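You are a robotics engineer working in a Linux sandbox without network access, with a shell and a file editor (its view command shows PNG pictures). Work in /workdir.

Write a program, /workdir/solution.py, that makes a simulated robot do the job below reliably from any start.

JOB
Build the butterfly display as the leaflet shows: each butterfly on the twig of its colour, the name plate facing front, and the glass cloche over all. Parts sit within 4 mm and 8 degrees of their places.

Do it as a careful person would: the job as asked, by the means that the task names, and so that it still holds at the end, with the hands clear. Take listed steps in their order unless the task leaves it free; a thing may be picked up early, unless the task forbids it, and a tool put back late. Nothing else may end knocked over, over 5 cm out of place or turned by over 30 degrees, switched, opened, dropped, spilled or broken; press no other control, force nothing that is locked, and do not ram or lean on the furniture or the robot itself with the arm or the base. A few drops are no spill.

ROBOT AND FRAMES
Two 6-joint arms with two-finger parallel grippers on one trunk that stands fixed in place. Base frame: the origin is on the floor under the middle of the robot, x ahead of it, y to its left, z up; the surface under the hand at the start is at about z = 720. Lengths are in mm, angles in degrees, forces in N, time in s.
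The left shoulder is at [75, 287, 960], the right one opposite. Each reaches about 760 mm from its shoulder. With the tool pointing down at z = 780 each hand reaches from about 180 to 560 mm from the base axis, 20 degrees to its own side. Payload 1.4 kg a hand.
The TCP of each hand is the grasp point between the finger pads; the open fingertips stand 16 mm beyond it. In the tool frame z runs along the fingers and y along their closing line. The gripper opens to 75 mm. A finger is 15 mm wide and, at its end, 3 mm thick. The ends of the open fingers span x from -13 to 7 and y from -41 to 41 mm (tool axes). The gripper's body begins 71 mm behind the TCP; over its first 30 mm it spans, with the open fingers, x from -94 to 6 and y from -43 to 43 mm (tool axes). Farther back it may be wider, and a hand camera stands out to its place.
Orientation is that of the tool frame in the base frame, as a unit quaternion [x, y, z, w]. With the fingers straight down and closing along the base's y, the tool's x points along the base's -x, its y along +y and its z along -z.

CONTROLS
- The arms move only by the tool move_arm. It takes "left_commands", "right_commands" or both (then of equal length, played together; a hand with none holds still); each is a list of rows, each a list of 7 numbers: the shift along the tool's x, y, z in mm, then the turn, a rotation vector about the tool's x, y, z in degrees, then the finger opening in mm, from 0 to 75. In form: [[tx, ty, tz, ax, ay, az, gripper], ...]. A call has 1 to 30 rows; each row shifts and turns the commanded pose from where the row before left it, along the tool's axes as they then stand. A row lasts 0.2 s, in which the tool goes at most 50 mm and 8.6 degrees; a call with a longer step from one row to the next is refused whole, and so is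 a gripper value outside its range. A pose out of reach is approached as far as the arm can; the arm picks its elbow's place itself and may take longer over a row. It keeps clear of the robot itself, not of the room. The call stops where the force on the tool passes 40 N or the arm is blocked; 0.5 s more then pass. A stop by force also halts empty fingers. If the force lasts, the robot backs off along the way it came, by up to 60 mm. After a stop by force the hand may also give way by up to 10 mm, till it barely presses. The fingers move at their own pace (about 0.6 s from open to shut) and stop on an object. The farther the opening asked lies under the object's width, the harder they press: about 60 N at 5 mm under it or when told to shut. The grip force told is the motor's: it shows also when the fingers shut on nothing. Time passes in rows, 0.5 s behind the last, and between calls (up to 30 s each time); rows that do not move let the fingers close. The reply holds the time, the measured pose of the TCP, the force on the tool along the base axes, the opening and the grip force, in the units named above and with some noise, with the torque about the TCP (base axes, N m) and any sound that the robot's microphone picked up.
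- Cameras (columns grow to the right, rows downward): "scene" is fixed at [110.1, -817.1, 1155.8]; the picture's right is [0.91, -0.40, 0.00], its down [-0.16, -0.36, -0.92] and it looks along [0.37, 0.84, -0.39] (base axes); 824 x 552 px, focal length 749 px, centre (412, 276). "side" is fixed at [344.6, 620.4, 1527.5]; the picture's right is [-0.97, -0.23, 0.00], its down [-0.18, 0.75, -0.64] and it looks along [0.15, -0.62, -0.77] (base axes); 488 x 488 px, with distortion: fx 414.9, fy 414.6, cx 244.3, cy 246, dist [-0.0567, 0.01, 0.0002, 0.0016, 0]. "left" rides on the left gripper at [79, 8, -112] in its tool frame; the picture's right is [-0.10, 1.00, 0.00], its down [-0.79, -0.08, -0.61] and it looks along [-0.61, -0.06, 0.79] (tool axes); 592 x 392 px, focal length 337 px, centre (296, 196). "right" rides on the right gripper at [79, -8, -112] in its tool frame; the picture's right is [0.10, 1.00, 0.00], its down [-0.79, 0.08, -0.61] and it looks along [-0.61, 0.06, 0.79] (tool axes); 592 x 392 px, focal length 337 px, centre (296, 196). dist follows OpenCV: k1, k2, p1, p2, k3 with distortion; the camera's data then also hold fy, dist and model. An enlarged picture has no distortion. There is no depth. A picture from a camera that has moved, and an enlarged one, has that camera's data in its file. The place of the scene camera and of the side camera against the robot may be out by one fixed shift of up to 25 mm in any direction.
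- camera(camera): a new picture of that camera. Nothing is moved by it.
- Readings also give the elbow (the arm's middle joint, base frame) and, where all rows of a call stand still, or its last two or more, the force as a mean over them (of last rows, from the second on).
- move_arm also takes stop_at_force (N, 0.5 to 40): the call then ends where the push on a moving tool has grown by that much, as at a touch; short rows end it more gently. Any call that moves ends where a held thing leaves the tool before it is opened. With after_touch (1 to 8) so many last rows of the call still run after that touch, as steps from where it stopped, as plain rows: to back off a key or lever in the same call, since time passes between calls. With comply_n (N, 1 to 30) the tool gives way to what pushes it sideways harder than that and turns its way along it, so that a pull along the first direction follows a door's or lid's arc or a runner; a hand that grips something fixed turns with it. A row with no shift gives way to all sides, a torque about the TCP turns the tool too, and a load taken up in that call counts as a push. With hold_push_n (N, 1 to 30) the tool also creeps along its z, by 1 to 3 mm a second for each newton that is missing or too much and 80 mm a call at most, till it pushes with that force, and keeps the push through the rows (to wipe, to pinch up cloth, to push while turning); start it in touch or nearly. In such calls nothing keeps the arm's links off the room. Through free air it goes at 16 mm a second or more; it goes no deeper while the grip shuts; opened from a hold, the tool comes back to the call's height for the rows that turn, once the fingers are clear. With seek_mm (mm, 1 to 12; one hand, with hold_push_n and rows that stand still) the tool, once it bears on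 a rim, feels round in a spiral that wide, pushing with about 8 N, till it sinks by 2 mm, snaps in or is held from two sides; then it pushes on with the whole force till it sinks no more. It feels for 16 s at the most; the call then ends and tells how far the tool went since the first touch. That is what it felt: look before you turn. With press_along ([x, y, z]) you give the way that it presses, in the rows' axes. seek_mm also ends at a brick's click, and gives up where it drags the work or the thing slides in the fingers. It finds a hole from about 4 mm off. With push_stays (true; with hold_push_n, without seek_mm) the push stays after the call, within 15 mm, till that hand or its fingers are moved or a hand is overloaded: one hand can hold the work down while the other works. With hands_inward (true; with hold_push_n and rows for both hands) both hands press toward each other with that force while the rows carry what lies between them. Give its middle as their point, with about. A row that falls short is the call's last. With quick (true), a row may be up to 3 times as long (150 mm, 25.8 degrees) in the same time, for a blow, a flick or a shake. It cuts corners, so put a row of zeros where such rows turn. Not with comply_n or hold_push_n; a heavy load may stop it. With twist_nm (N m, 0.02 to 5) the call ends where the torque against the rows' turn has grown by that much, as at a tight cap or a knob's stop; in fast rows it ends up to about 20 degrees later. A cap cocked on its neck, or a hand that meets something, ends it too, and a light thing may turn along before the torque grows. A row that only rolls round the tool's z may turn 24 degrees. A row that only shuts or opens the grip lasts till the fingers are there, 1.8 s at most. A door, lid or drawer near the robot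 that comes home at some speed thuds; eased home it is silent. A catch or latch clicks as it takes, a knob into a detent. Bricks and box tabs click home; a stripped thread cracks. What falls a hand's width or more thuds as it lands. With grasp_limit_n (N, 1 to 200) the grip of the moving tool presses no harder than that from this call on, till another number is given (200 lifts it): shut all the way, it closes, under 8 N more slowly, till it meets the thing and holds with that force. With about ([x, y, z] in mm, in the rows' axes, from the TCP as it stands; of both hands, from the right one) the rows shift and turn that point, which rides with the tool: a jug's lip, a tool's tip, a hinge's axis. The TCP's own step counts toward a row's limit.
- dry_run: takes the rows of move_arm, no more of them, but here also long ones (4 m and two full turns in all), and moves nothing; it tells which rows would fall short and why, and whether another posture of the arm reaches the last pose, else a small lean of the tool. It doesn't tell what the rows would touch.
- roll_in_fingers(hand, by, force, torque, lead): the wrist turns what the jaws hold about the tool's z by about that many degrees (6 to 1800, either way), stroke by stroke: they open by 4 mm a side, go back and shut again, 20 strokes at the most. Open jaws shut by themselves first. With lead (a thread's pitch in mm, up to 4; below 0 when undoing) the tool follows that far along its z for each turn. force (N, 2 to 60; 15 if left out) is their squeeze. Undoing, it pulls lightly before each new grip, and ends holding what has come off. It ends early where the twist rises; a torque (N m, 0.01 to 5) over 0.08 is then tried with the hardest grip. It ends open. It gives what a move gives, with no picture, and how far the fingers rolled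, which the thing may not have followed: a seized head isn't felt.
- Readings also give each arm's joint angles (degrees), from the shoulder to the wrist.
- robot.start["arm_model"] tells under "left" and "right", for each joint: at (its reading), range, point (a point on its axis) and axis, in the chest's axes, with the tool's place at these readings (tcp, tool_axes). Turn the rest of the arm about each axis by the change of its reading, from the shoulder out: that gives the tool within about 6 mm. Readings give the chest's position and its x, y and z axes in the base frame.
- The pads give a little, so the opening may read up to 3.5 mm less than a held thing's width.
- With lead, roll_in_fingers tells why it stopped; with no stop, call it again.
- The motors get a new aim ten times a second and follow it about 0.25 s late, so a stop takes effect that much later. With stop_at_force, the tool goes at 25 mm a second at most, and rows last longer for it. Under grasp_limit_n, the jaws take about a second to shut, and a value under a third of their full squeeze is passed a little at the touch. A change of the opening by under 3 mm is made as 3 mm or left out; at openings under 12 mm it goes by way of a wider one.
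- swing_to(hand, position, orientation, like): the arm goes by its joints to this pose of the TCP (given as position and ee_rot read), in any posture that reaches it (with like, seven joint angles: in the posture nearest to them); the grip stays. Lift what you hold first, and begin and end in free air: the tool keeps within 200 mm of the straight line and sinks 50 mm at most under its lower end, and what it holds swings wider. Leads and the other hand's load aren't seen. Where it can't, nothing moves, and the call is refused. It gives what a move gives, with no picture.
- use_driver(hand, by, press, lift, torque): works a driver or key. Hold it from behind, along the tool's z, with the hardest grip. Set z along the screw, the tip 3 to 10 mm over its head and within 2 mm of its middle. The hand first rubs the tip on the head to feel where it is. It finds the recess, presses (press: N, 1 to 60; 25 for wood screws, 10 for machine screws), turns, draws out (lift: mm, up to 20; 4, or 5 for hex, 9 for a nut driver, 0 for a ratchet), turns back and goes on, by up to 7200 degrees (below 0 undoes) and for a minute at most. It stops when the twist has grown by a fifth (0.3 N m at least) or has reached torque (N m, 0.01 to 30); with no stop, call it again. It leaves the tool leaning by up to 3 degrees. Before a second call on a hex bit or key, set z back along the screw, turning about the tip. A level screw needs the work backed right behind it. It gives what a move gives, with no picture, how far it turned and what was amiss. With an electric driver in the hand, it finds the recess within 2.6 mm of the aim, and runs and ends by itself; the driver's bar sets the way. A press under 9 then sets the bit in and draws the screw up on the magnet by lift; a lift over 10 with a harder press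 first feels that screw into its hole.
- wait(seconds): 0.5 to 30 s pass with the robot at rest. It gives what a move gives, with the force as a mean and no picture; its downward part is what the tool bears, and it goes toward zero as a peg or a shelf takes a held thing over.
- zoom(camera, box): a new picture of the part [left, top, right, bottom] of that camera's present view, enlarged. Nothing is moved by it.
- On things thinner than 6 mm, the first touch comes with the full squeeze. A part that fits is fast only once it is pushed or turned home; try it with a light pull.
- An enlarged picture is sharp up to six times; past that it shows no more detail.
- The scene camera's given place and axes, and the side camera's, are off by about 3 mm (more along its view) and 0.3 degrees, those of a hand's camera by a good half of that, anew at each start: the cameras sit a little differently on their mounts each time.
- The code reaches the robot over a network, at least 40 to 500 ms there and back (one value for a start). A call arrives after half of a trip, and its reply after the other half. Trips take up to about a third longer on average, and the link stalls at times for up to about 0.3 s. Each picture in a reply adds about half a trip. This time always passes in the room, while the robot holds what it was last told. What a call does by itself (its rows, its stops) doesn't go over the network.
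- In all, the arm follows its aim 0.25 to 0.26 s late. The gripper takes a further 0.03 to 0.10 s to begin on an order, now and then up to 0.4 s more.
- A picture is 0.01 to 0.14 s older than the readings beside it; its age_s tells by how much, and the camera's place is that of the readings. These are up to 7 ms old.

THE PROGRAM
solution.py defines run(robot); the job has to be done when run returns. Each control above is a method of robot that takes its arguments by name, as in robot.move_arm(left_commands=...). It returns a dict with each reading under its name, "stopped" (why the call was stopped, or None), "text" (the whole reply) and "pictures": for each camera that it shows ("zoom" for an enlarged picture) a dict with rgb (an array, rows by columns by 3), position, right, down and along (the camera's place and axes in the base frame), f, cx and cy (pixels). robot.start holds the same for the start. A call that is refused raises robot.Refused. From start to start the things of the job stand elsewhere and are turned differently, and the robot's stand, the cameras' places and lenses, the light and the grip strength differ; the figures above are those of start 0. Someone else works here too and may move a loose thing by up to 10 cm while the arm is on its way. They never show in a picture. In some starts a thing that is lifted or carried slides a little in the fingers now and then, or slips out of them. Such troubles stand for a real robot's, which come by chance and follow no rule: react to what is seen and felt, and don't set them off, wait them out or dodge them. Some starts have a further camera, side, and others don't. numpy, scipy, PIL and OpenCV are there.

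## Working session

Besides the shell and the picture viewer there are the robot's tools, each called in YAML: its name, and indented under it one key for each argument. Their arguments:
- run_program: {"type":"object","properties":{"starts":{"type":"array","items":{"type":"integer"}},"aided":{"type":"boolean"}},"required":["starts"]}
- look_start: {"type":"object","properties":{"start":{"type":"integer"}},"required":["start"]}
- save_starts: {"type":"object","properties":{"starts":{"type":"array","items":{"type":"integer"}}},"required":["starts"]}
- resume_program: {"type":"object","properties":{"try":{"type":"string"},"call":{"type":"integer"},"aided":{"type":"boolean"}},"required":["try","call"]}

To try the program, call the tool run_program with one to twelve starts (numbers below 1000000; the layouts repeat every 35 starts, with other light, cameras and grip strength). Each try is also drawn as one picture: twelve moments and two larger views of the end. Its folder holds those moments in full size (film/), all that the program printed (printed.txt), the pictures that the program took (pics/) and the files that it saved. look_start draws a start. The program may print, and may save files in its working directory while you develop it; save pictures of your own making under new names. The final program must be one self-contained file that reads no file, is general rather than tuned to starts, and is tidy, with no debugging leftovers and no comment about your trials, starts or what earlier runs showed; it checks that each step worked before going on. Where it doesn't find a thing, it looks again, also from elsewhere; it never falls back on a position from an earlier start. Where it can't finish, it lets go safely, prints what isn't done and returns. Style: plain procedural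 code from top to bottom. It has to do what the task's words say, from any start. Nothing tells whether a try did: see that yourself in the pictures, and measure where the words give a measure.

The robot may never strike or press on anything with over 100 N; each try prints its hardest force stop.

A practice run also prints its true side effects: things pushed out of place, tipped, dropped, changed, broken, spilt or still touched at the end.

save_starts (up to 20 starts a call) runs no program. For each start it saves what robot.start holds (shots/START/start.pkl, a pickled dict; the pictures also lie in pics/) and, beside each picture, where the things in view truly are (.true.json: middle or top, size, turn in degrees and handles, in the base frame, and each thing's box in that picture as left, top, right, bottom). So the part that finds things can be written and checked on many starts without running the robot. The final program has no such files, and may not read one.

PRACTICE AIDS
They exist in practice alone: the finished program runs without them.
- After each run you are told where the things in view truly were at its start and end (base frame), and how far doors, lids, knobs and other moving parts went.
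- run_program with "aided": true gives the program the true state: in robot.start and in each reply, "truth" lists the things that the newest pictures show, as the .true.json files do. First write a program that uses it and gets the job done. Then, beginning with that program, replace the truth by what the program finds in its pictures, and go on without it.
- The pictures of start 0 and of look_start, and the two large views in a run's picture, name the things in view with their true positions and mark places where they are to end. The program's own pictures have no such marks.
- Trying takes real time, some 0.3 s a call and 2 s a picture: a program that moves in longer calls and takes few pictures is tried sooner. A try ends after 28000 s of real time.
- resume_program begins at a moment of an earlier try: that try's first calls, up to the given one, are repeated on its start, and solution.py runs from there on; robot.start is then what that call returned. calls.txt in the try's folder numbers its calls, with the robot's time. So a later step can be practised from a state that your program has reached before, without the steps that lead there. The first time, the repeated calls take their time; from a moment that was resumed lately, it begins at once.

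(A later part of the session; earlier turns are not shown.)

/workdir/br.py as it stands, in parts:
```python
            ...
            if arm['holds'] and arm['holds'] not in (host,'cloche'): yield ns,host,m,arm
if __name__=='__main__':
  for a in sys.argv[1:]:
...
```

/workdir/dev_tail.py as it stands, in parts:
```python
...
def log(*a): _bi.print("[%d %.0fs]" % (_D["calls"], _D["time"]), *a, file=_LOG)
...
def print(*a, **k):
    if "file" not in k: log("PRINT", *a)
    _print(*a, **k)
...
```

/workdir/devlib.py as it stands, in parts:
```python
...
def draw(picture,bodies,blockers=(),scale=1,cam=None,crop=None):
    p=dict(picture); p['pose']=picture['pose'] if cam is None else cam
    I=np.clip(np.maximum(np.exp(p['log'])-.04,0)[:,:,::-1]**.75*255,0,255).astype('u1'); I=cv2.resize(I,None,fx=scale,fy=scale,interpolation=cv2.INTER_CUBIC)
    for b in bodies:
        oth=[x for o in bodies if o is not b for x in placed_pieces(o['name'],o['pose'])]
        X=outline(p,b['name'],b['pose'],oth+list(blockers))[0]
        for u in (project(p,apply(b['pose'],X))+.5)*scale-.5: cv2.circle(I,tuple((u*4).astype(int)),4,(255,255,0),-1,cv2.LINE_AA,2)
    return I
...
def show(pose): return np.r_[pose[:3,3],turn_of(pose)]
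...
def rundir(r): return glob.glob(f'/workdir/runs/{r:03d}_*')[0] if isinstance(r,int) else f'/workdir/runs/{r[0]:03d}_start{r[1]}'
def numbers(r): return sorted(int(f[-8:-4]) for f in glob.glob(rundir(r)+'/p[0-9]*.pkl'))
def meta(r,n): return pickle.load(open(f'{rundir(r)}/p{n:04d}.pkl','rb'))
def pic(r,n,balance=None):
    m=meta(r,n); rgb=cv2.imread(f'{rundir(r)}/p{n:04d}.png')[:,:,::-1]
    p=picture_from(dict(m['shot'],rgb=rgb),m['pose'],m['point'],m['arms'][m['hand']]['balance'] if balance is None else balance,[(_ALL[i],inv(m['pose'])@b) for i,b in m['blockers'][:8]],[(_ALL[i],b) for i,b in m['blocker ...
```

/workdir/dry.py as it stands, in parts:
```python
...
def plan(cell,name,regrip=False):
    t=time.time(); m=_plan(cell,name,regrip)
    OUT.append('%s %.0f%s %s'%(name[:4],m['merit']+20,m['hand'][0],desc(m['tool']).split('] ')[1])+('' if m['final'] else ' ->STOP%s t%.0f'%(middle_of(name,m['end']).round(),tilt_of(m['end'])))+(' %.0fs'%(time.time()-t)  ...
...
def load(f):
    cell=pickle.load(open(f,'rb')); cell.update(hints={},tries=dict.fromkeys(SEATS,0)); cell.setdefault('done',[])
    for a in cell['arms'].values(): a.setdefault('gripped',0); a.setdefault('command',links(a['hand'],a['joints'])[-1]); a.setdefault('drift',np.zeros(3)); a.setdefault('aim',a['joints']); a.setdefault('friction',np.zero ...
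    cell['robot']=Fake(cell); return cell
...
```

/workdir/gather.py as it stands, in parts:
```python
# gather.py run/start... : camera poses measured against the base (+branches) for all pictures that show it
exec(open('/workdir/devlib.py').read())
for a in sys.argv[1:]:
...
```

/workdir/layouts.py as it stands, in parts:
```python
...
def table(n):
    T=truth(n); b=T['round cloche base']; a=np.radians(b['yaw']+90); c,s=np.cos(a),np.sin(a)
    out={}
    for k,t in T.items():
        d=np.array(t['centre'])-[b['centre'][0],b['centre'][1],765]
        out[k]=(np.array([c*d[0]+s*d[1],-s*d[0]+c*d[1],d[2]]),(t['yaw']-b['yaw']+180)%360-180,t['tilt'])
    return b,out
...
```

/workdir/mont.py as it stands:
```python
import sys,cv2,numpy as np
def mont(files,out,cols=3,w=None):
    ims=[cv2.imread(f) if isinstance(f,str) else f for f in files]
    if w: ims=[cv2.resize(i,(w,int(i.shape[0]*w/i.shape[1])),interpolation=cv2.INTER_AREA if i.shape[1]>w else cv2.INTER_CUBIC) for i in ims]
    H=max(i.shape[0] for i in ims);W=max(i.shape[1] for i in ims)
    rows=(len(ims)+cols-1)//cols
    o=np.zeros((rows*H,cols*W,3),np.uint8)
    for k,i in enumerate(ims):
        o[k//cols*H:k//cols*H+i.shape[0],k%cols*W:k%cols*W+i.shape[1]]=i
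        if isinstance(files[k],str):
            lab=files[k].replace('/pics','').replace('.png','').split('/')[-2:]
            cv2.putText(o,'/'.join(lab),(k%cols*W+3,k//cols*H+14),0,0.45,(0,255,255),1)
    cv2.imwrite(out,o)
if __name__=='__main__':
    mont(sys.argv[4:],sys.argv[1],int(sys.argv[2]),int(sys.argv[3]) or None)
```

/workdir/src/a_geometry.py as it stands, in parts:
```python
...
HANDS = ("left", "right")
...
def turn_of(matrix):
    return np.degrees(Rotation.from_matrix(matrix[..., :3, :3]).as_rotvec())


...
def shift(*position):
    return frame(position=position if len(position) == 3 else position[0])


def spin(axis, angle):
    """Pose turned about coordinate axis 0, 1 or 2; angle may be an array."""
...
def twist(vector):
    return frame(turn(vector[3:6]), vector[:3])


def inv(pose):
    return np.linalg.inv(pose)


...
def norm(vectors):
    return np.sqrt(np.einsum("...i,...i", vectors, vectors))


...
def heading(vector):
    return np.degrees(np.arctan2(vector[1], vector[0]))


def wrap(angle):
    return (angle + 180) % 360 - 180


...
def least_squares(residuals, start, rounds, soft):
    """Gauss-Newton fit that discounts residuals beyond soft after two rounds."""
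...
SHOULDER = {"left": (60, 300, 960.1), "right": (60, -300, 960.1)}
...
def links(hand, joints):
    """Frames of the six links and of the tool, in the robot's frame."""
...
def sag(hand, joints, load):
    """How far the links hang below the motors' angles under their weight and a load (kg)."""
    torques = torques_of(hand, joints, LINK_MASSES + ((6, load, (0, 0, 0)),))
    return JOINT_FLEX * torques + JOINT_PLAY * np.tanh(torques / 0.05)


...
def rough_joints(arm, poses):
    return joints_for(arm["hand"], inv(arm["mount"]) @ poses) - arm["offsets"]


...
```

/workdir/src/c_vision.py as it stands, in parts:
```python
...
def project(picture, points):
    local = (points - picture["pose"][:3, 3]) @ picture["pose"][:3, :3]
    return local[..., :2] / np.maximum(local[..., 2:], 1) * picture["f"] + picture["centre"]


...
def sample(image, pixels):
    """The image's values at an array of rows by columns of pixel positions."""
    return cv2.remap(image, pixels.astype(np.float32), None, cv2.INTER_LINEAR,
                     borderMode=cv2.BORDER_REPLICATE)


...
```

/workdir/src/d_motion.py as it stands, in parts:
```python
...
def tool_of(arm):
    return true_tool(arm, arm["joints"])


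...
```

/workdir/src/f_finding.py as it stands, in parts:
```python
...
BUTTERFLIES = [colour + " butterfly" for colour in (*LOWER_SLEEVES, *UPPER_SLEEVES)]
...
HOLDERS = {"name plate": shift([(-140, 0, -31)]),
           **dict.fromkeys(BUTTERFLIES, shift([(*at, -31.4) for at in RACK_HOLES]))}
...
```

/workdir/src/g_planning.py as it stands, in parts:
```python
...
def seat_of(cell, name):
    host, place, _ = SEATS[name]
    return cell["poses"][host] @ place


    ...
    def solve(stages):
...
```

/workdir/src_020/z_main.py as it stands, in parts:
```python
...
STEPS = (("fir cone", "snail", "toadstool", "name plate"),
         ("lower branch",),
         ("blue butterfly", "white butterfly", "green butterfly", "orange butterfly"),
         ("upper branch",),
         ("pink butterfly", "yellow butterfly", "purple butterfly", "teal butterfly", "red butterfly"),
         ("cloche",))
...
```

```bash
cd /workdir && cat > t.py <<'E'
exec(open('/workdir/devlib.py').read())
import matplotlib
E
python3 -c "import matplotlib" 2>&1; cat plot.py | head -20; cat > t.py <<'E'
exec(open('/workdir/devlib.py').read())
TR={0:(496,-50,0),18:(563,-52,1),3:(522,0,0),13:(466,-101,0),7:(419,-159,0)}
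import json
for f in sorted(glob.glob('v/g2*_*.pkl')):
    arms,D=pickle.load(open(f,'rb')); s=int(f.split('_')[1][:-4])
    t=[x for x in json.load(open(glob.glob(f'shots/{s}/pics/*scene.true.json')[0]))] if s not in TR else None
    if t is not None:
        t=json.load(open(glob.glob(f'shots/{s}/pics/*scene.true.json')[0])); t=t if isinstance(t,list) else t['things']; b=[x for x in t if 'base' in x['name']][0]; TR[s]=(*b['middle'][:2],[v for k,v in b.items() if 'turn' in k or 'yaw' in k][0]+90)
    B=shift(TR[s][0],TR[s][1],765)@spin(2,TR[s][2])
    for h in HANDS:
        a=arms[h]; A=inv(shift(SHOULDER[h]))@B@a['mount']@shift(SHOULDER[h]); X=[d for d in D if d['hand']==h]; q=np.array([d['j'][2] for d in X]); e=np.array([d['err'] for d in X])
        print(f[3:-4],h[0],show(A).round(1),a['offsets'].round(1),'|',' '.join('%d:%s'%(lo,np.median(e[(q>=lo)&(q<hi)],axis=0).round().astype(int)) for lo,hi in ((20,40),(40,48),(48,56),(56,70),(70,90),(90,180)) if ((q>=lo)&(q<hi)).any()).replace('  ',' '))
E
python3 t.py | sed 's/  */ /g; s/\[ /[/g'
```

```text
Traceback (most recent call last):
  File "<string>", line 1, in <module>
    import matplotlib
ModuleNotFoundError: No module named 'matplotlib'
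import numpy as np,cv2
def panel(x,y,c=None,xl=3,yl=1.3,w=280,h=240,t=''):
    I=np.full((h,w,3),255,'u1')
    for g in np.arange(-5,5.1,1): cv2.line(I,(int((g/xl+1)*w/2),0),(int((g/xl+1)*w/2),h),(150,)*3 if g==0 else (225,)*3)
    for g in np.arange(-5,5.1,.5): cv2.line(I,(0,int((1-g/yl)*h/2)),(w,int((1-g/yl)*h/2)),(150,)*3 if g==0 else (225,)*3)
    for i in range(len(x)): cv2.circle(I,(int((x[i]/xl+1)*w/2),int((1-y[i]/yl)*h/2)),1,(0,0,220) if c is not None and c[i]>0 else (200,60,0),-1)
    cv2.rectangle(I,(0,0),(w-1,h-1),(0,0,0)); cv2.putText(I,t,(4,14),0,.45,(0,0,0),1); return I
def save(rows): cv2.imwrite('/workdir/v/a.png',np.vstack([np.hstack(r) for r in rows]))
20_0 l [1.2 -0.8 -1.6 0.3 -0.7 0.7] [0.2 0. -0.1 1. -1.8 -0.2] | 20:[0 0 1] 40:[0 0 0] 48:[-1 0 1] 56:[0 0 0] 70:[0 -1 0] 90:[0 0 0]
20_0 r [-1.2 -2.9 0.3 0. -0.6 0.1] [-0.1 -0.2 0.5 -1.2 1. -0.1] | 20:[0 0 1] 40:[0 0 0] 48:[0 0 0] 56:[0 0 0] 70:[0 0 0] 90:[0 0 0]Traceback (most recent call last):
  File "/workdir/t.py", line 8, in <module>
    t=json.load(open(glob.glob(f'shots/{s}/pics/*scene.true.json')[0])); t=t if isinstance(t,list) else t['things']; b=[x for x in t if 'base' in x['name']][0]; TR[s]=(*b['middle'][:2],[v for k,v in b.items() if 'turn' in k or 'yaw' in k][0]+90)
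                                                                                                                                                                         ~^^^^^^^^^^
KeyError: 'middle'
```

```bash
cd /workdir && cat layouts.py | head -12; head -c 400 shots/2/pics/*scene.true.json
```

```text
import json,glob,numpy as np
def truth(n):
    out={}
    for f in sorted(glob.glob(f'/workdir/shots/{n}/pics/*.true.json')):
        d=json.load(open(f))
        for t in (d if isinstance(d,list) else d.get('things',d)): out[t['name']]=t
    return out
def table(n):
    T=truth(n); b=T['round cloche base']; a=np.radians(b['yaw']+90); c,s=np.cos(a),np.sin(a)
    out={}
    for k,t in T.items():
        d=np.array(t['centre'])-[b['centre'][0],b['centre'][1],765]
{"time_s": 0.0, "things": [{"name": "round cloche base", "centre": [512.0, -90.0, 747.0], "size": [200.0, 200.0, 37.0], "yaw": -89.0, "tilt": 0, "foot_top_z": [729.0, 766.0], "box": [401, 310, 559, 387]}, {"name": "lower branch", "centre": [439.0, 98.0, 765.0], "size": [116.0, 61.0, 64.0], "yaw": -89.0, "tilt": 0, "foot_top_z": [733.0, 797.0], "box": [316, 284, 379, 325]}, {"name": "blue butterfly
```

```bash
cd /workdir && cat >> devlib.py <<'E'
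def true_base(s):
    import json
    b=[x for x in json.load(open(glob.glob(f'/workdir/shots/{s}/pics/*scene.true.json')[0]))['things'] if 'base' in x['name']][0]
    return shift(*b['centre'][:2],765)@spin(2,b['yaw']+90)
E
cat > t.py <<'E'
exec(open('/workdir/devlib.py').read())
for f in sorted(glob.glob('v/g2*_*.pkl')):
    arms,D=pickle.load(open(f,'rb')); s=int(f.split('_')[1][:-4]); B=true_base(s)
    for h in HANDS:
        a=arms[h]; A=inv(shift(SHOULDER[h]))@B@a['mount']@shift(SHOULDER[h]); X=[d for d in D if d['hand']==h]; q=np.array([d['j'][2] for d in X]); e=np.array([d['err'] for d in X])
        print(f[3:-4],h[0],show(A).round(1),a['offsets'].round(1),'|',' '.join('%d:%s'%(lo,np.median(e[(q>=lo)&(q<hi)],axis=0).round().astype(int)) for lo,hi in ((20,40),(40,48),(48,56),(56,70),(70,90),(90,180)) if ((q>=lo)&(q<hi)).any()).replace('  ',' '))
E
python3 t.py | sed 's/  */ /g; s/\[ /[/g'
```

```text
20_0 l [1.2 -0.8 -1.6 0.3 -0.7 0.7] [0.2 0. -0.1 1. -1.8 -0.2] | 20:[0 0 1] 40:[0 0 0] 48:[-1 0 1] 56:[0 0 0] 70:[0 -1 0] 90:[0 0 0]
20_0 r [-1.2 -2.9 0.3 0. -0.6 0.1] [-0.1 -0.2 0.5 -1.2 1. -0.1] | 20:[0 0 1] 40:[0 0 0] 48:[0 0 0] 56:[0 0 0] 70:[0 0 0] 90:[0 0 0]
20_15 l [6. 1.2 -1.4 0.2 -0.7 1.3] [-1.2 -0. 0.3 0.7 -1.1 1.4] | 20:[0 0 0] 40:[0 1 0] 48:[0 0 0] 56:[0 -1 1] 70:[0 0 0] 90:[1 0 1]
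20_15 r [-9.3 4.8 2.2 -0.2 -0.1 1.7] [-1.1 -0.4 -0. -2.5 -2. -4.1] | 48:[0 1 0] 56:[0 0 0] 70:[0 1 0] 90:[0 0 0]
20_18 l [1.6 -1.6 0.5 0.2 -1.2 -1.7] [0.7 0.4 0.4 -0. 3.4 -3. ] | 48:[0 1 0] 56:[1 1 0] 70:[1 1 0] 90:[1 0 0]
20_18 r [19.9 -10.7 -7.9 -0.4 -0.3 -0.6] [1.2 -0.2 -0.1 4.5 0.9 3.7] | 20:[-12 7 -1] 40:[-8 4 0] 48:[0 1 2] 56:[0 0 2] 70:[-1 -1 2] 90:[0 -1 2]
20_2 l [10.3 4.7 -1.9 -0.2 -0.8 -1.1] [0.7 0.1 0.2 1.4 -0.3 -1.5] | 20:[0 0 0] 48:[0 0 0] 56:[-1 0 0] 70:[0 0 0] 90:[0 0 0]
20_2 r [1.6 3.6 -4. -0.1 -1.3 -1.2] [0.7 0.4 0.2 0.6 -0.1 1.9] | 20:[-1 0 0] 40:[-1 -1 0] 48:[-1 0 0] 56:[-1 0 1] 70:[0 0 0] 90:[0 0 0]
20_7 l [-9.6 6.4 2.8 0.6 0.3 -2.6] [2.9 -0.8 -0.2 -2.8 -2.6 -1.9] | 20:[0 0 0] 48:[0 -1 0] 56:[0 0 0] 70:[0 0 0] 90:[0 0 1]
20_7 r [16. 0.6 -4.3 0.3 -0.4 -2.6] [2.9 -0.5 0.3 3.6 -1.7 1.5] | 56:[0 0 -1] 70:[0 0 0] 90:[0 0 0]
21_0 l [1.3 -0.9 -1.9 0.4 -0.6 0.6] [0.2 -0.1 -0.2 1.1 -1.8 -0.2] | 40:[0 0 0] 56:[0 0 0] 70:[0 0 0] 90:[0 0 0]
21_0 r [-0.8 -3.4 0.9 0. -0.7 0.1] [-0.1 -0.2 0.6 -1.3 1. 0. ] | 20:[-1 0 0] 40:[0 -1 0] 48:[-1 0 -1] 56:[0 0 0] 70:[1 0 -1] 90:[0 -1 0]
21_13 l [10. -5.1 3.8 -0.3 -1.1 0.5] [-0.8 0.6 0.5 2. 2.4 -1.9] | 20:[1 2 0] 40:[0 0 0] 48:[-4 -1 -1] 56:[0 0 0] 70:[1 0 0] 90:[0 1 0]
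21_13 r [-13. 0.5 -0.1 -0.1 -0.6 0.8] [-0.6 -0.4 0.4 -3.6 -0.4 -0.4] | 48:[-1 0 1] 56:[0 0 0] 70:[0 0 0] 90:[1 0 0]
21_18 l [0.7 -2.9 -0.3 0.1 -1.4 -1.6] [0.8 0.6 0.3 -0. 3.4 -2.8] | 48:[0 0 0] 56:[0 0 0] 70:[0 0 0] 90:[0 0 0]
21_18 r [19.5 -8. -4.6 -0.4 -0.5 -0.8] [1.1 -0.1 0.3 4.1 0.9 3.5] | 20:[-12 5 -1] 40:[-10 5 0] 48:[-4 2 1] 56:[1 0 2] 70:[0 0 1] 90:[1 0 1]
21_3 l [1. -0.1 0.2 0. -0.7 -0.6] [0.2 0.3 0.1 -0.2 0.9 0.9] | 20:[0 0 0] 48:[0 1 0] 56:[0 0 1] 70:[0 0 0] 90:[0 0 0]
21_3 r [2.5 -0.2 -1.4 -0.2 -1.1 -0.4] [0.3 0.3 0.4 0.3 0.1 0.9] | 20:[0 0 1] 40:[0 0 -1] 48:[0 -1 0] 56:[0 0 0] 70:[0 0 0] 90:[0 0 0]
```

```bash
cd /workdir && cat > t.py <<'E'
exec(open('/workdir/devlib.py').read())
for f,h in (('21_18','right'),('20_18','right'),('21_13','left'),('20_2','left')):
    arms,D=pickle.load(open(f'v/g{f}.pkl','rb')); print(f)
    for d in sorted([d for d in D if d['hand']==h and (d['j'][2]<(58 if '18' in f else 48) or norm(d['err'])>3)],key=lambda d:d['j'][2]):
        T=links(h,d['j'])[-1]; print(d['n'],d['j'].round().astype(int),d['err'].round().astype(int),T[:3,3].round().astype(int),'%.0f'%norm(T[:3,3]-SHOULDER[h]))
E
python3 t.py | sed 's/  */ /g; s/\[ /[/g'
```

```text
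21_18
839 [17 66 34 55 29 -59] [-15 7 -2] [612 -75 859] 604
1130 [8 54 38 73 21 -67] [-13 6 0] [578 -207 922] 528
965 [16 53 39 78 33 -83] [-11 -1 3] [540 -108 934] 517
871 [17 64 39 51 33 -62] [-12 5 -1] [609 -73 856] 603
877 [16 65 40 50 36 -62] [-12 5 -1] [613 -77 850] 606
780 [18 60 41 73 -4 62] [-13 9 1] [530 -117 860] 514
583 [22 64 42 42 29 -53] [-10 5 -1] [608 -24 849] 624
993 [17 53 42 71 22 -70] [-9 5 -1] [555 -128 912] 526
15 [24 56 43 64 9 -39] [-10 3 0] [543 -83 885] 535
843 [17 63 43 48 31 -59] [-11 5 -1] [611 -77 850] 605
595 [22 65 43 40 30 -53] [-9 4 0] [607 -20 838] 627
1032 [20 57 43 54 11 -30] [-10 5 -1] [585 -102 886] 566
907 [16 57 44 55 28 -56] [-10 4 -1] [594 -104 889] 573
874 [16 63 44 46 36 -61] [-11 5 -1] [612 -75 848] 606
812 [31 56 45 67 -12 50] [-6 3 0] [500 -36 879] 519
9 [-3 49 45 81 37 -90] [-9 6 -1] [551 -256 943] 493
1034 [12 58 45 54 29 -59] [-10 5 0] [602 -134 870] 574
995 [17 58 45 71 7 109] [-9 9 1] [553 -80 874] 547
904 [13 59 46 51 35 -64] [-9 4 0] [605 -106 866] 586
847 [16 61 47 44 33 -58] [-9 4 -1] [611 -75 853] 604
1108 [35 46 48 83 -14 91] [2 2 1] [446 -27 941] 473
1102 [14 54 48 76 7 70] [-9 9 3] [507 -125 887] 486
436 [-16 58 49 83 52 -111] [-7 2 2] [546 -326 879] 494
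722 [22 54 50 72 -5 90] [-5 6 0] [512 -81 873] 510
989 [27 54 51 71 -14 83] [-3 3 1] [505 -71 869] 509
606 [19 57 51 41 31 -55] [-6 2 0] [601 -53 866] 602
1069 [17 48 51 79 7 72] [-5 6 1] [486 -108 921] 469
609 [22 53 51 43 20 -37] [-5 1 0] [585 -50 891] 585
754 [26 53 52 71 4 -86] [-1 2 1] [523 -110 869] 509
19 [36 35 53 75 -9 31] [0 0 1] [427 -43 1008] 451
472 [25 61 53 36 32 -51] [-4 3 1] [573 1 831] 608
457 [25 57 54 38 31 -50] [-4 1 1] [567 2 857] 599
756 [20 38 55 61 26 -51] [2 -5 3] [525 -85 987] 513
1134 [35 45 55 62 -21 52] [1 1 1] [491 -32 922] 509
301 [31 57 56 55 13 -62] [0 -3 2] [507 -36 816] 539
478 [22 55 57 40 33 -54] [-2 1 0] [569 -30 864] 584
11 [51 51 57 65 -38 82] [1 0 0] [426 46 877] 511
1001 [10 42 61 58 18 -52] [0 3 0] [554 -195 922] 507
259 [31 56 61 51 12 -62] [2 -4 3] [505 -37 811] 538
919 [19 43 61 69 7 111] [1 3 1] [512 -84 920] 503
342 [31 56 62 49 12 -62] [1 -2 3] [505 -38 799] 541
293 [31 52 65 48 10 -61] [2 -3 3] [507 -38 822] 536
20_18
1098 [14 69 31 56 42 -56] [-15 8 -2] [611 -80 859] 602
1074 [18 64 37 53 30 -61] [-11 5 -1] [611 -75 865] 602
1085 [12 67 38 47 50 -54] [-12 7 -1] [613 -72 855] 608
15 [24 56 42 64 9 -39] [-9 1 0] [544 -83 890] 535
848 [29 56 43 76 -25 85] [-7 4 1] [517 -79 889] 512
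9 [-2 49 44 81 37 -90] [-8 6 -1] [551 -255 945] 493
953 [42 53 48 67 -34 72] [-1 2 2] [483 9 900] 527
21 [35 35 51 76 -9 30] [0 0 2] [429 -43 1011] 452
11 [51 51 57 65 -38 82] [1 0 0] [426 46 880] 510
487 [16 54 68 51 11 97] [-2 5 6] [527 -93 806] 534
469 [17 52 69 52 9 103] [0 4 5] [528 -87 823] 532
495 [15 55 69 49 12 96] [-1 4 6] [529 -92 798] 537
481 [16 53 71 49 9 101] [-1 4 5] [526 -92 807] 533
475 [17 52 72 48 7 105] [-1 5 5] [527 -91 807] 534
248 [25 48 74 34 -6 11] [-2 -2 3] [530 -86 824] 534
272 [24 45 78 29 -4 11] [-2 -2 3] [532 -87 826] 535
254 [25 46 80 26 -4 11] [-2 -2 2] [531 -88 816] 536
264 [25 47 82 24 -4 11] [-1 -3 2] [529 -86 804] 539
317 [7 19 129 -12 40 -42] [0 -2 2] [463 -169 852] 437
364 [21 15 138 -28 21 -20] [0 -3 2] [435 -106 853] 435
21_13
43 [-44 59 40 63 -4 5] [0 1 0] [436 -76 876] 538
561 [-52 50 40 72 15 -49] [1 3 -1] [383 -99 949] 514
41 [-36 42 43 80 -12 37] [0 0 1] [432 22 995] 465
33 [-48 39 47 78 3 -10] [0 -1 0] [360 -35 999] 452
202 [-63 64 50 61 26 99] [-4 -2 -2] [402 -119 826] 557
187 [-60 68 50 57 25 102] [-5 -1 -2] [423 -110 796] 571
192 [-60 68 51 55 26 102] [-5 -2 -1] [423 -111 787] 575
182 [-60 65 55 53 24 102] [-4 -1 -1] [424 -108 797] 570
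175 [-59 60 61 49 20 106] [-5 -2 -1] [422 -109 806] 567
739 [-65 13 90 43 31 -43] [-3 1 1] [298 -65 1005] 438
266 [11 16 93 73 -46 98] [0 5 -3] [412 277 971] 353
683 [-87 -4 118 44 48 -65] [-4 2 0] [173 -9 972] 330
551 [-68 -26 126 38 19 -24] [4 0 -2] [199 50 1011] 290
20_2
32 [-43 44 38 81 2 -7] [0 0 0] [404 -17 999] 470
709 [-43 12 129 -15 -3 3] [3 -3 0] [384 -9 895] 452
```

```bash
cd /workdir && cat > kin3.py <<'E'
exec(open('/workdir/devlib.py').read())
def jac(hand,q):
    F=links(hand,q); p=F[-1][...,:3,3]
    return np.stack([np.concatenate([np.cross(F[k][...,:3,a],p-F[k][...,:3,3])*np.pi/180,F[k][...,:3,a]],-1) for k,a in enumerate((2,1,1,1,2,0))],-1)
def model(arm,B,v,q,play,kind):
    h=arm['hand']; bent=q+v[6:12]+sag(h,q,0); bent[:,0]+=play; T=links(h,bent)[-1]; s=v[:3]; w=np.ones(len(q)); L=v[18]
    if kind!='none':
        at=bent
        for it in range(6 if 'T' in kind else 1):
            dq=np.linalg.solve(jac(h,at),np.tile(np.r_[s,0,0,0],(len(q),1))[...,None])[...,0]
            size=np.abs(dq).max(1) if 'max' in kind else norm(dq)
            w=np.minimum(1,L/(size+1e-9)) if 'hard' in kind else np.tanh(size/L)*L/(size+1e-9)
            at=bent+dq*w[:,None]
        if 'lin' in kind: T=links(h,at)[-1]; w=0*w
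    sh=shift(SHOULDER[h])
    return inv(B)@sh@shift(w[:,None]*s)@twist(np.r_[0,0,0,v[3:6]])@inv(sh)@T@arm['lens']@twist(v[12:18])
def fit(f,h,kind,L=8):
    arms,D=pickle.load(open(f'v/g{f}.pkl','rb')); B=true_base(int(f.split('_')[1])); arm=arms[h]; D=[d for d in D if d['hand']==h]
    q,play,seen,W,mid=(np.array([d[k] for d in D]) for k in ('j','play','seen','W','mid'))
    def err(v):
        b=model(arm,B,v,q,play,kind)@seen; return np.c_[(b[:,:3,:3]@mid[...,None])[...,0]+b[:,:3,3]-mid,turn_of(b)]
    doubts=np.r_[np.repeat([25,2,3,3,1.5,.2],3),5]; v0=np.r_[np.zeros(18),L]
    res=lambda v:np.r_[(W@err(v)[...,None]).ravel(),(v-v0)/doubts]
    A=inv(shift(SHOULDER[h]))@B@arm['mount']@shift(SHOULDER[h])
    v=least_squares(res,np.r_[show(A),arm['offsets'],np.zeros(6),L],10,2.5); r=res(v)
    return v,np.mean(np.log(1+(r/2.5)**2))*6.25,err(v)
if __name__=='__main__':
  for f,h in (('21_18','right'),('20_18','right'),('21_13','left')):
    for kind in ('none','hard max','hard norm','soft max','hard max lin','hard max lin T','hard norm lin T','soft max lin T'):
        v,c,e=fit(f,h,kind); print(f,kind,'%.2f'%c,'e%.1f'%np.percentile(norm(e[:,:3]),90),v.round(1))
E
python3 kin3.py | sed 's/  */ /g; s/\[ /[/g'
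```

```text
21_18 none 4.07 e10.9 [19.9 -8.3 6.3 -0.1 -0.4 0.2 0.4 0.1 0.4 3.9 0.7 3.6 0.2 -7.9 7.6 -0. -0.3 -0.2 8. ]
21_18 hard max 1.90 e2.7 [24.7 -10.4 2.7 -0.6 -0.2 1.9 -1.2 -0.4 1. 3.5 1. 3.9 0.8 -3.4 3.5 -0.1 -0.4 -0.3 9.7]
21_18 hard norm 1.96 e2.8 [24.8 -10.5 2.8 -0.6 -0.2 2. -1.3 -0.4 1. 3.5 1.1 3.9 0.9 -3.5 3.6 -0.1 -0.4 -0.3 12.4]
21_18 soft max 2.37 e3.9 [27.7 -12.6 1.8 -0.5 -0.3 -13.6 14.4 -0. 0.5 3.7 1.1 3.8 0.5 -2.9 2.6 -0. -0.4 -0.2 7.1]
21_18 hard max lin 1.83 e2.4 [26.2 -8.8 2.8 -0.7 -0.2 0.2 0.5 -0.6 1.3 3.3 1.1 3.9 0.3 -3. 3.2 -0.1 -0.4 -0.2 10.9]
21_18 hard max lin T 1.85 e2.7 [21.8 -10.6 1.9 -0.4 -0.3 0.1 0.3 0. 0.6 3.7 1. 3.7 0.8 -3.4 4. -0.1 -0.3 -0.2 10.5]
21_18 hard norm lin T 1.88 e2.7 [21.8 -10.5 2. -0.4 -0.3 0.1 0.3 -0. 0.6 3.7 1. 3.7 0.9 -3.5 4. -0.1 -0.3 -0.2 13.4]
21_18 soft max lin T 2.32 e3.0 [25.1 -12.4 1.7 -0.5 -0.3 0.2 0.4 -0. 0.6 3.7 1. 3.8 0.8 -3.1 3.1 -0.1 -0.3 -0.2 12. ]
20_18 none 2.58 e11.6 [19.9 -7.2 -1.2 -0.3 -0.5 0.1 0.1 -0.3 0.7 3.8 1. 3.4 0. -2.2 4.4 0.1 -0.2 -0.1 8. ]
20_18 hard max 1.60 e2.2 [22.1 -9.9 2.9 -0.6 -0.1 0.2 0.3 -0.6 1. 3.4 1.1 3.6 0.7 -4. 4.7 -0.1 -0.3 -0.2 8.8]
20_18 hard norm 1.69 e2.8 [22. -9.1 2.4 -0.6 -0.2 1.4 -1. -0.6 1.1 3.4 1.1 3.6 0.4 -3.8 4.6 -0.1 -0.3 -0.2 11.4]
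20_18 soft max 2.07 e5.4 [23.6 -10.7 -2.4 -0.6 -0.6 -0.2 0.7 -0.2 0.6 3.8 1.2 3.7 0.8 -1.7 3.5 0.1 -0.2 -0.2 10.5]
20_18 hard max lin 1.44 e1.9 [23.8 -9. 2.2 -0.7 -0.1 0.2 0.4 -0.9 1.2 3.4 1.2 3.7 0.6 -3.7 4.2 -0. -0.4 -0.2 9.9]
20_18 hard max lin T 1.59 e2.2 [19.7 -9.5 2.3 -0.5 -0.2 0.1 0.2 -0.3 0.7 3.6 1. 3.4 0.4 -4. 5.1 -0.1 -0.2 -0.2 9.2]
20_18 hard norm lin T 1.63 e2.2 [19.8 -9.1 2.6 -0.5 -0.1 0.1 0.2 -0.4 0.8 3.6 1. 3.4 0.3 -4.2 5.2 -0.1 -0.2 -0.2 12. ]
20_18 soft max lin T 1.80 e3.9 [22.4 -10.4 -0.7 -0.5 -0.4 0.1 0.2 -0.3 0.7 3.8 1.1 3.5 0.8 -2.7 3.9 -0.1 -0.2 -0.2 12.2]
21_13 none 1.18 e2.2 [9.1 -3.7 -0.7 -0. -0.6 -0.1 -0.2 0. 0.1 2.4 2.6 -1.9 -0.6 0.1 -2.5 0.2 -0.1 -0.1 8. ]
21_13 hard max 1.18 e2.2 [9. -3.8 -0.8 -0. -0.6 -0.1 -0.2 0. 0.1 2.4 2.6 -1.9 -0.5 0.1 -2.5 0.2 -0.1 -0.1 8. ]
21_13 hard norm 1.18 e2.2 [9. -3.8 -0.8 -0. -0.6 -0.1 -0.3 0. 0.1 2.4 2.6 -1.9 -0.5 0.1 -2.5 0.2 -0.1 -0.1 9.8]
21_13 soft max 1.19 e2.4 [9.1 -4.1 -1.2 -0.1 -0.6 -0.1 -0.3 0. 0.1 2.4 2.6 -1.9 -0.5 0.3 -2.6 0.2 -0.1 -0.1 14.2]
21_13 hard max lin 1.18 e2.4 [9.2 -4.3 -1.3 -0. -0.6 -0.1 -0.2 -0.1 0.2 2.4 2.5 -1.9 -0.5 0.5 -2.7 0.2 -0.1 -0.1 8.8]
21_13 hard max lin T 1.23 e2.2 [8.2 -3.3 -1.2 -0.1 -0.6 -0.1 -0.2 0.1 -0.1 2.5 2.6 -1.8 -0.6 -0.1 -2. 0.2 -0.1 -0.1 9.2]
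21_13 hard norm lin T 1.23 e2.2 [8.2 -3.4 -1.2 -0.1 -0.6 -0.1 -0.2 0.1 -0.1 2.5 2.6 -1.8 -0.6 -0.1 -2. 0.2 -0.1 -0.1 10.8]
21_13 soft max lin T 1.22 e2.2 [8.6 -3.8 -1.2 -0.1 -0.6 -0.1 -0.2 0.1 0. 2.4 2.6 -1.8 -0.5 0.1 -2.3 0.2 -0.1 -0.1 12.6]
```

```bash
cd /workdir && cat > t.py <<'E'
exec(open('/workdir/devlib.py').read())
out=[]
for r,n in (((21,18),486),((21,18),370),((21,3),138),((21,0),325),((21,13),130),((20,7),330)):
    ns=[k for k in numbers(r) if k>=n-3]
    for n in ns:
        m=meta(r,n); a=m['arms'][m['hand']]
        if norm(m['point']-tool_of(a)[:3,3])<45 and not a['holds']: break
    p=pic(r,n); I=draw(p,[])
    for cam,col in ((a['lens'],(0,0,255)),(a['camera'],(255,255,0))):
        v=dict(p,pose=cam)
        for s in (-1,1):
            P=project(v,np.array([(6.5,s*a['width']/2,-30),(6.5,s*a['width']/2,16),(-6,s*a['width']/2,16),(-22,s*a['width']/2,0)]))
            cv2.polylines(I,[np.int32(P*4)],False,col,1,cv2.LINE_AA,2)
    d=(a['camera']-a['lens'])[:3,3]; cv2.putText(I,'%s %d %s %s'%(r,n,m['hand'],d.round(1)),(5,18),0,.6,(0,255,255),2); out.append(I)
cv2.imwrite('v/a.png',np.vstack([np.hstack(out[:3]),np.hstack(out[3:])]))
E
python3 t.py
```

```text
(no output)
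```

View /workdir/v/a.png

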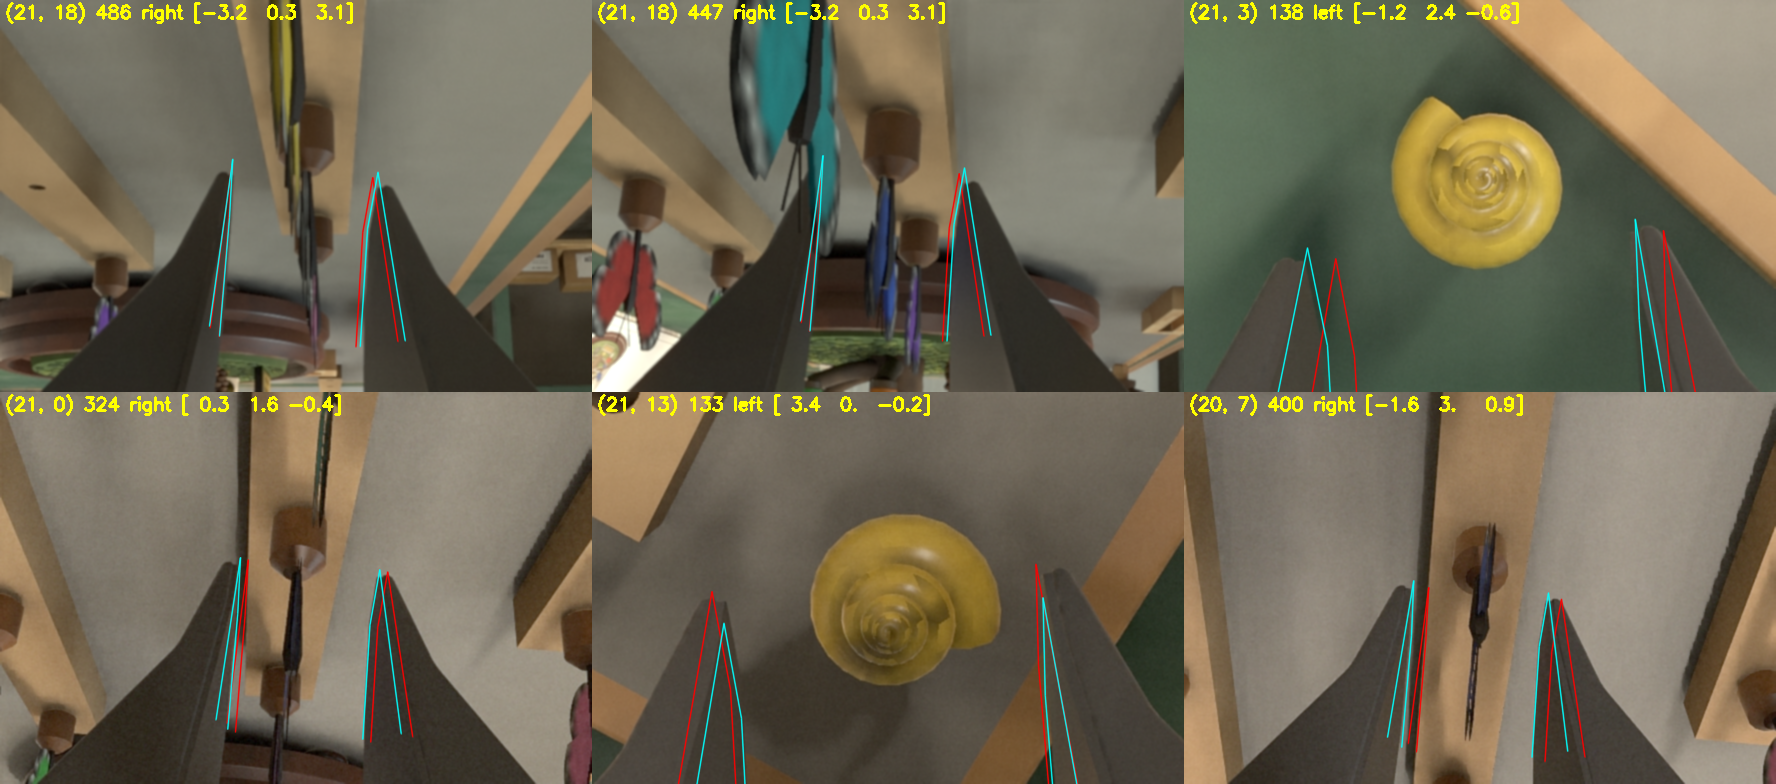

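```bash
cd /workdir && cat > reach.py <<'E'
# plan merits of the butterflies with nominal arms for the shown layouts
exec(open('/workdir/devlib.py').read())
import layouts
cell=pickle.load(open(sorted(glob.glob(rundir((21,0))+'/cp*.pkl'))[0],'rb')); cl=cell['poses']['cloche']
def desc(T):
    y=heading(T[:,1])-90; d=spin(2,-y)@T
    return 'y%.0f p%.0f'%(wrap(y),np.degrees(np.arctan2(d[0,2],-d[2,2])))
S=sorted(range(25),key=lambda s:-true_base(s)[0,3]); print([(s,*true_base(s)[:2,3].astype(int).tolist()) for s in S])
for s in (S[:int(sys.argv[1])] if len(sys.argv)==2 else map(int,sys.argv[1:])):
    for a in cell['arms'].values(): a.update(mount=inv(true_base(s))@shift(SHOULDER[a['hand']])@spin(1,-.6)@inv(shift(SHOULDER[a['hand']])),offsets=np.zeros(6),lead=np.zeros(3))
    T=layouts.table(s); P=dict(base=np.eye(4),tray=np.eye(4),cloche=cl); cell['poses']=P; out=[]
    for n in BUTTERFLIES: P[n]=min(HOLDERS[n],key=lambda h:norm(h[:2,3]-np.array(T[n][0] if np.ndim(T[n][0]) else T[n])[:2]))
    for step in STEPS[:-1]:
        for n in step:
            if n in BUTTERFLIES:
                try:
                    m=plan(cell,n); a=cell['arms'][m['hand']]; out.append('%s %.0f%s %s q%.0f,%.0f%s'%(n[:3],m['merit']+20,m['hand'][0],desc(m['tool']),*[rough_joints(a,m[k]@m['tool'])[2] for k in ('start','end')],'' if m['final'] else ' STOP'))
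                except Trouble: out.append(n[:3]+' NONE')
            P[n]=seat_of(cell,n)
    print(s,' | '.join(out),flush=True)
E
time python3 reach.py 7
```

```text
[(18, 563, -52), (1, 523, -104), (3, 522, 0), (5, 522, 0), (6, 522, 50), (10, 522, 0), (17, 522, 0), (12, 518, -60), (2, 512, -90), (0, 496, -50), (21, 481, -42), (4, 479, -51), (16, 478, -54), (11, 477, -49), (19, 475, -57), (15, 472, -100), (20, 472, -100), (22, 472, -100), (24, 472, -100), (23, 469, -42), (13, 466, -101), (8, 464, -59), (9, 431, -158), (14, 422, -100), (7, 419, -159)]Traceback (most recent call last):
  File "/workdir/reach.py", line 12, in <module>
    for n in BUTTERFLIES: P[n]=min(HOLDERS[n],key=lambda h:norm(h[:2,3]-np.array(T[n][0] if np.ndim(T[n][0]) else T[n])[:2]))
                               ~~~^^^^^^^^^^^^^^^^^^^^^^^^^^^^^^^^^^^^^^^^^^^^^^^^^^^^^^^^^^^^^^^^^^^^^^^^^^^^^^^^^^^^^^^^^^^
  File "/workdir/reach.py", line 12, in <lambda>
    for n in BUTTERFLIES: P[n]=min(HOLDERS[n],key=lambda h:norm(h[:2,3]-np.array(T[n][0] if np.ndim(T[n][0]) else T[n])[:2]))
                                                                                                    ~^^^
TypeError: tuple indices must be integers or slices, not str

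real	0m2.456s
user	0m2.890s
sys	0m0.076s
```

```bash
cd /workdir && sed -n 12,20p layouts.py; sed -i 's/T=layouts.table(s);/T=[x for x in layouts.table(s) if isinstance(x,dict) and "red butterfly" in x][0];/' reach.py; time python3 reach.py 18 1 3 6 12
```

```text
        d=np.array(t['centre'])-[b['centre'][0],b['centre'][1],765]
        out[k]=(np.array([c*d[0]+s*d[1],-s*d[0]+c*d[1],d[2]]),(t['yaw']-b['yaw']+180)%360-180,t['tilt'])
    return b,out
if __name__=='__main__':
    for n in range(25):
        b,o=table(n); s=f"{n:2d} B{b['centre'][0]:.0f},{b['centre'][1]:.0f},{b['yaw']+90:.0f}"
        for k in ('lower branch','upper branch','fir cone','toadstool','snail shell'):
            if k in o: p,y,t=o[k]; s+=f" |{k[0]} {p[0]:.0f},{p[1]:.0f},{p[2]:.0f} y{y:.0f} t{t}"
            else: s+=f" |{k[0]} -"
[(18, 563, -52), (1, 523, -104), (3, 522, 0), (5, 522, 0), (6, 522, 50), (10, 522, 0), (17, 522, 0), (12, 518, -60), (2, 512, -90), (0, 496, -50), (21, 481, -42), (4, 479, -51), (16, 478, -54), (11, 477, -49), (19, 475, -57), (15, 472, -100), (20, 472, -100), (22, 472, -100), (24, 472, -100), (23, 469, -42), (13, 466, -101), (8, 464, -59), (9, 431, -158), (14, 422, -100), (7, 419, -159)]
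18 blu -17r y79 p40 q65,49 | whi -33r y79 p45 q85,38 | gre -44r y79 p40 q45,37 | ora -58r y-79 p30 q35,100 STOP | pin -45r y79 p45 q102,44 | yel -23r y79 p30 q77,49 | pur -21r y-101 p-25 q74,45 | tea -24r y-101 p-25 q44,43 | red -27r y79 p40 q35,68
1 blu -4r y-90 p-15 q67,60 | whi -11r y-90 p-25 q78,44 | gre -15r y79 p30 q53,53 | ora -14r y101 p-5 q49,51 | pin -16r y79 p30 q106,48 | yel -9r y-90 p0 q84,61 | pur -6r y-90 p-20 q75,59 | tea -7r y-101 p-10 q63,56 | red -12r y-90 p-5 q48,69
3 blu -14r y79 p40 q91,60 | whi -18r y-90 p-30 q97,39 | gre -17r y-90 p-25 q46,38 | ora -13r y79 p25 q52,59 | pin -21l y-79 p50 q62,73 | yel -16r y79 p30 q102,53 | pur -11r y-90 p-25 q84,52 | tea -11r y-90 p-25 q68,48 | red -11r y79 p40 q63,80
6 blu -18r y79 p45 q95,55 | whi -25r y79 p45 q114,42 | gre -28r y79 p35 q55,41 | ora -15r y79 p40 q61,71 | pin -17l y-79 p40 q64,66 | yel -19r y79 p40 q106,59 | pur -25r y79 p35 q92,42 | tea -15r y-90 p-30 q74,44 | red -11r y79 p40 q64,73
12 blu -10r y-90 p-10 q80,48 | whi -11r y-90 p-25 q92,44 | gre -13r y-90 p-25 q47,51 | ora -11r y79 p20 q47,65 | pin -17r y79 p35 q113,53 | yel -9r y79 p20 q98,53 | pur -6r y-90 p-20 q83,58 | tea -9r y-90 p-20 q61,53 | red -10r y-90 p-10 q44,70
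real	0m20.769s
user	0m26.831s
sys	0m0.061s
```

```bash
cd /workdir && cat > t.py <<'E'
__name__='x'; exec(open('/workdir/kin3.py').read())
V={}
for f in sorted(glob.glob('v/g2*_*.pkl')):
    for h in HANDS:
        v,c,e=fit(f[3:-4],h,'hard max',9.3); V[f[3:-4],h]=v; a=pickle.load(open(f,'rb'))[0][h]; print(f[3:-4],h[0],'%.2f'%c,v[:3].round(1),v[9:12].round(1),'cam',v[12:18].round(1),'was',show(inv(a['lens'])@a['camera']).round(1))
pickle.dump(V,open('v/V.pkl','wb'))
out=[]
for f,h in (('21_0','right'),('21_3','left')):
    r=tuple(map(int,f.split('_'))); arm=pickle.load(open(f'v/g{f}.pkl','rb'))[0][h]; cam=arm['lens']@twist(V[f,h][12:18]); row=[]
    for s in (-1,1):
        Y,Z=np.meshgrid(s*39.5+np.arange(-200,200)/16,20-np.arange(400)/16); W=[]
        for n in numbers(r)[2:22]:
            if meta(r,n)['hand']==h:
                p=pic(r,n); W.append(np.exp(sample(p['log'],project(dict(p,pose=cam),np.dstack([0*Y+6.5,Y,Z]))))-.04)
        I=np.ascontiguousarray(np.uint8(np.clip(np.median(W,axis=0)[:,:,::-1]**.6*300,0,255)))
        for y in (37.5,40.5,43.5): x=int((s*y-s*39.5)*16+200); cv2.line(I,(x,0),(x,400),(255,255,0),1)
        for z in (16,12,8,4,0): cv2.line(I,(0,(20-z)*16),(400,(20-z)*16),(255,255,0),1)
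        row.append(I)
    out+=row
cv2.imwrite('v/a.png',np.hstack(out))
E
python3 t.py | sed 's/  */ /g; s/\[ /[/g'
```

```text
20_0 l 0.80 [2.1 0.5 -2.4] [1.1 -1.8 -0.3] cam [-0.2 1. -0.6 -0.1 0.1 0.1] was [0.3 0.8 0.3 -0.1 0. 0. ]
20_0 r 1.28 [-1.5 -3. 0.3] [-1.1 1. -0.1] cam [1.5 -0.7 -0.2 -0.2 -0. -0.1] was [1.5 0.1 -0.4 -0.2 -0.1 -0.1]
20_15 l 1.05 [4.4 0.9 0.7] [0.4 -1.1 1.6] cam [1.7 -1.1 1. -0.1 0. -0.1] was [1.4 0.4 0.2 -0.1 -0. -0.1]
20_15 r 0.72 [-9.7 5.8 0.2] [-2.3 -2. -4.1] cam [0.2 0.7 0.3 -0.1 0. -0. ] was [0.5 0.2 0.7 -0.1 -0. -0.1]
20_18 l 0.68 [-0.8 -2.4 -2.6] [0.2 3.4 -2.7] cam [2.4 1.2 -3.4 0.1 -0. -0.1] was [1.8 -0.3 -2.6 -0.1 0.1 -0.1]
20_18 r 1.60 [22.1 -9.9 2.9] [3.4 1.1 3.6] cam [0.7 -4. 4.7 -0.1 -0.3 -0.2] was [1.3 2.3 4.6 0. -0.3 -0.2]
20_2 l 0.90 [9.7 6.1 -3.6] [1.7 -0.3 -1.6] cam [2.5 0.2 -0.8 -0.1 0.2 0. ] was [2.8 -1. -0.8 0. 0.2 -0. ]
20_2 r 0.98 [0.9 3.7 -2.5] [0.6 -0. 1.8] cam [0.5 1. 2.2 0. -0. -0. ] was [0.8 1.9 1.4 0.1 -0.1 -0.1]
20_7 l 0.73 [-10.6 6.9 0.8] [-3. -2.7 -1.8] cam [1. 0.6 -2.2 0.2 0.2 0.1] was [1.3 -0.5 -2. 0. 0.1 -0. ]
20_7 r 0.86 [16.1 0.3 -4.3] [3.6 -1.7 1.6] cam [2.9 0.5 2.1 -0.1 -0. -0.1] was [2.8 0.9 1.9 -0. -0. -0.1]
21_0 l 0.74 [2.3 0.9 -2.9] [1.2 -1.9 -0.5] cam [-0.2 1.4 -0.5 -0.1 0.1 0.1] was [0.3 1. -0.1 -0.1 0.1 0. ]
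21_0 r 1.33 [-1.3 -3.3 -0.5] [-1. 1. -0.1] cam [1.8 -0.4 -0.1 -0.2 -0.1 -0.1] was [1.7 0.1 -0.4 -0.1 -0.1 -0.1]
21_13 l 1.18 [9. -3.8 -0.8] [2.4 2.6 -1.9] cam [-0.5 0.1 -2.5 0.2 -0.1 -0.1] was [-0.3 -2.6 -2.3 0.2 -0.2 -0.2]
21_13 r 0.99 [-13.5 -0.8 -0. ] [-3.5 -0.4 -0.3] cam [0.4 1.2 -2.4 0.1 -0.1 -0.1] was [0.1 1.9 -3.2 -0. -0.1 -0.1]
21_18 l 0.79 [0. -1.3 0. ] [-0.1 3.4 -2.8] cam [2.2 -0.2 -3.1 0.2 0. -0.1] was [2.5 -0.2 -3. 0. 0. -0.1]
21_18 r 1.90 [24.7 -10.5 2.7] [3.5 1. 3.9] cam [0.8 -3.4 3.5 -0.1 -0.4 -0.3] was [-0. 0.6 4.4 0.1 -0.2 -0.1]
21_3 l 0.36 [2.3 -0.3 -0.2] [-0.2 0.9 0.8] cam [2.7 1. -0.4 0. 0.2 0.1] was [2.5 1.1 0.1 -0. 0.2 0.1]
21_3 r 0.32 [2.6 -0.7 -3.3] [0.4 0.2 0.9] cam [0.6 -0.5 0.6 0.2 -0.1 -0.1] was [0.5 -1.3 1.2 0.1 -0. -0. ]
```

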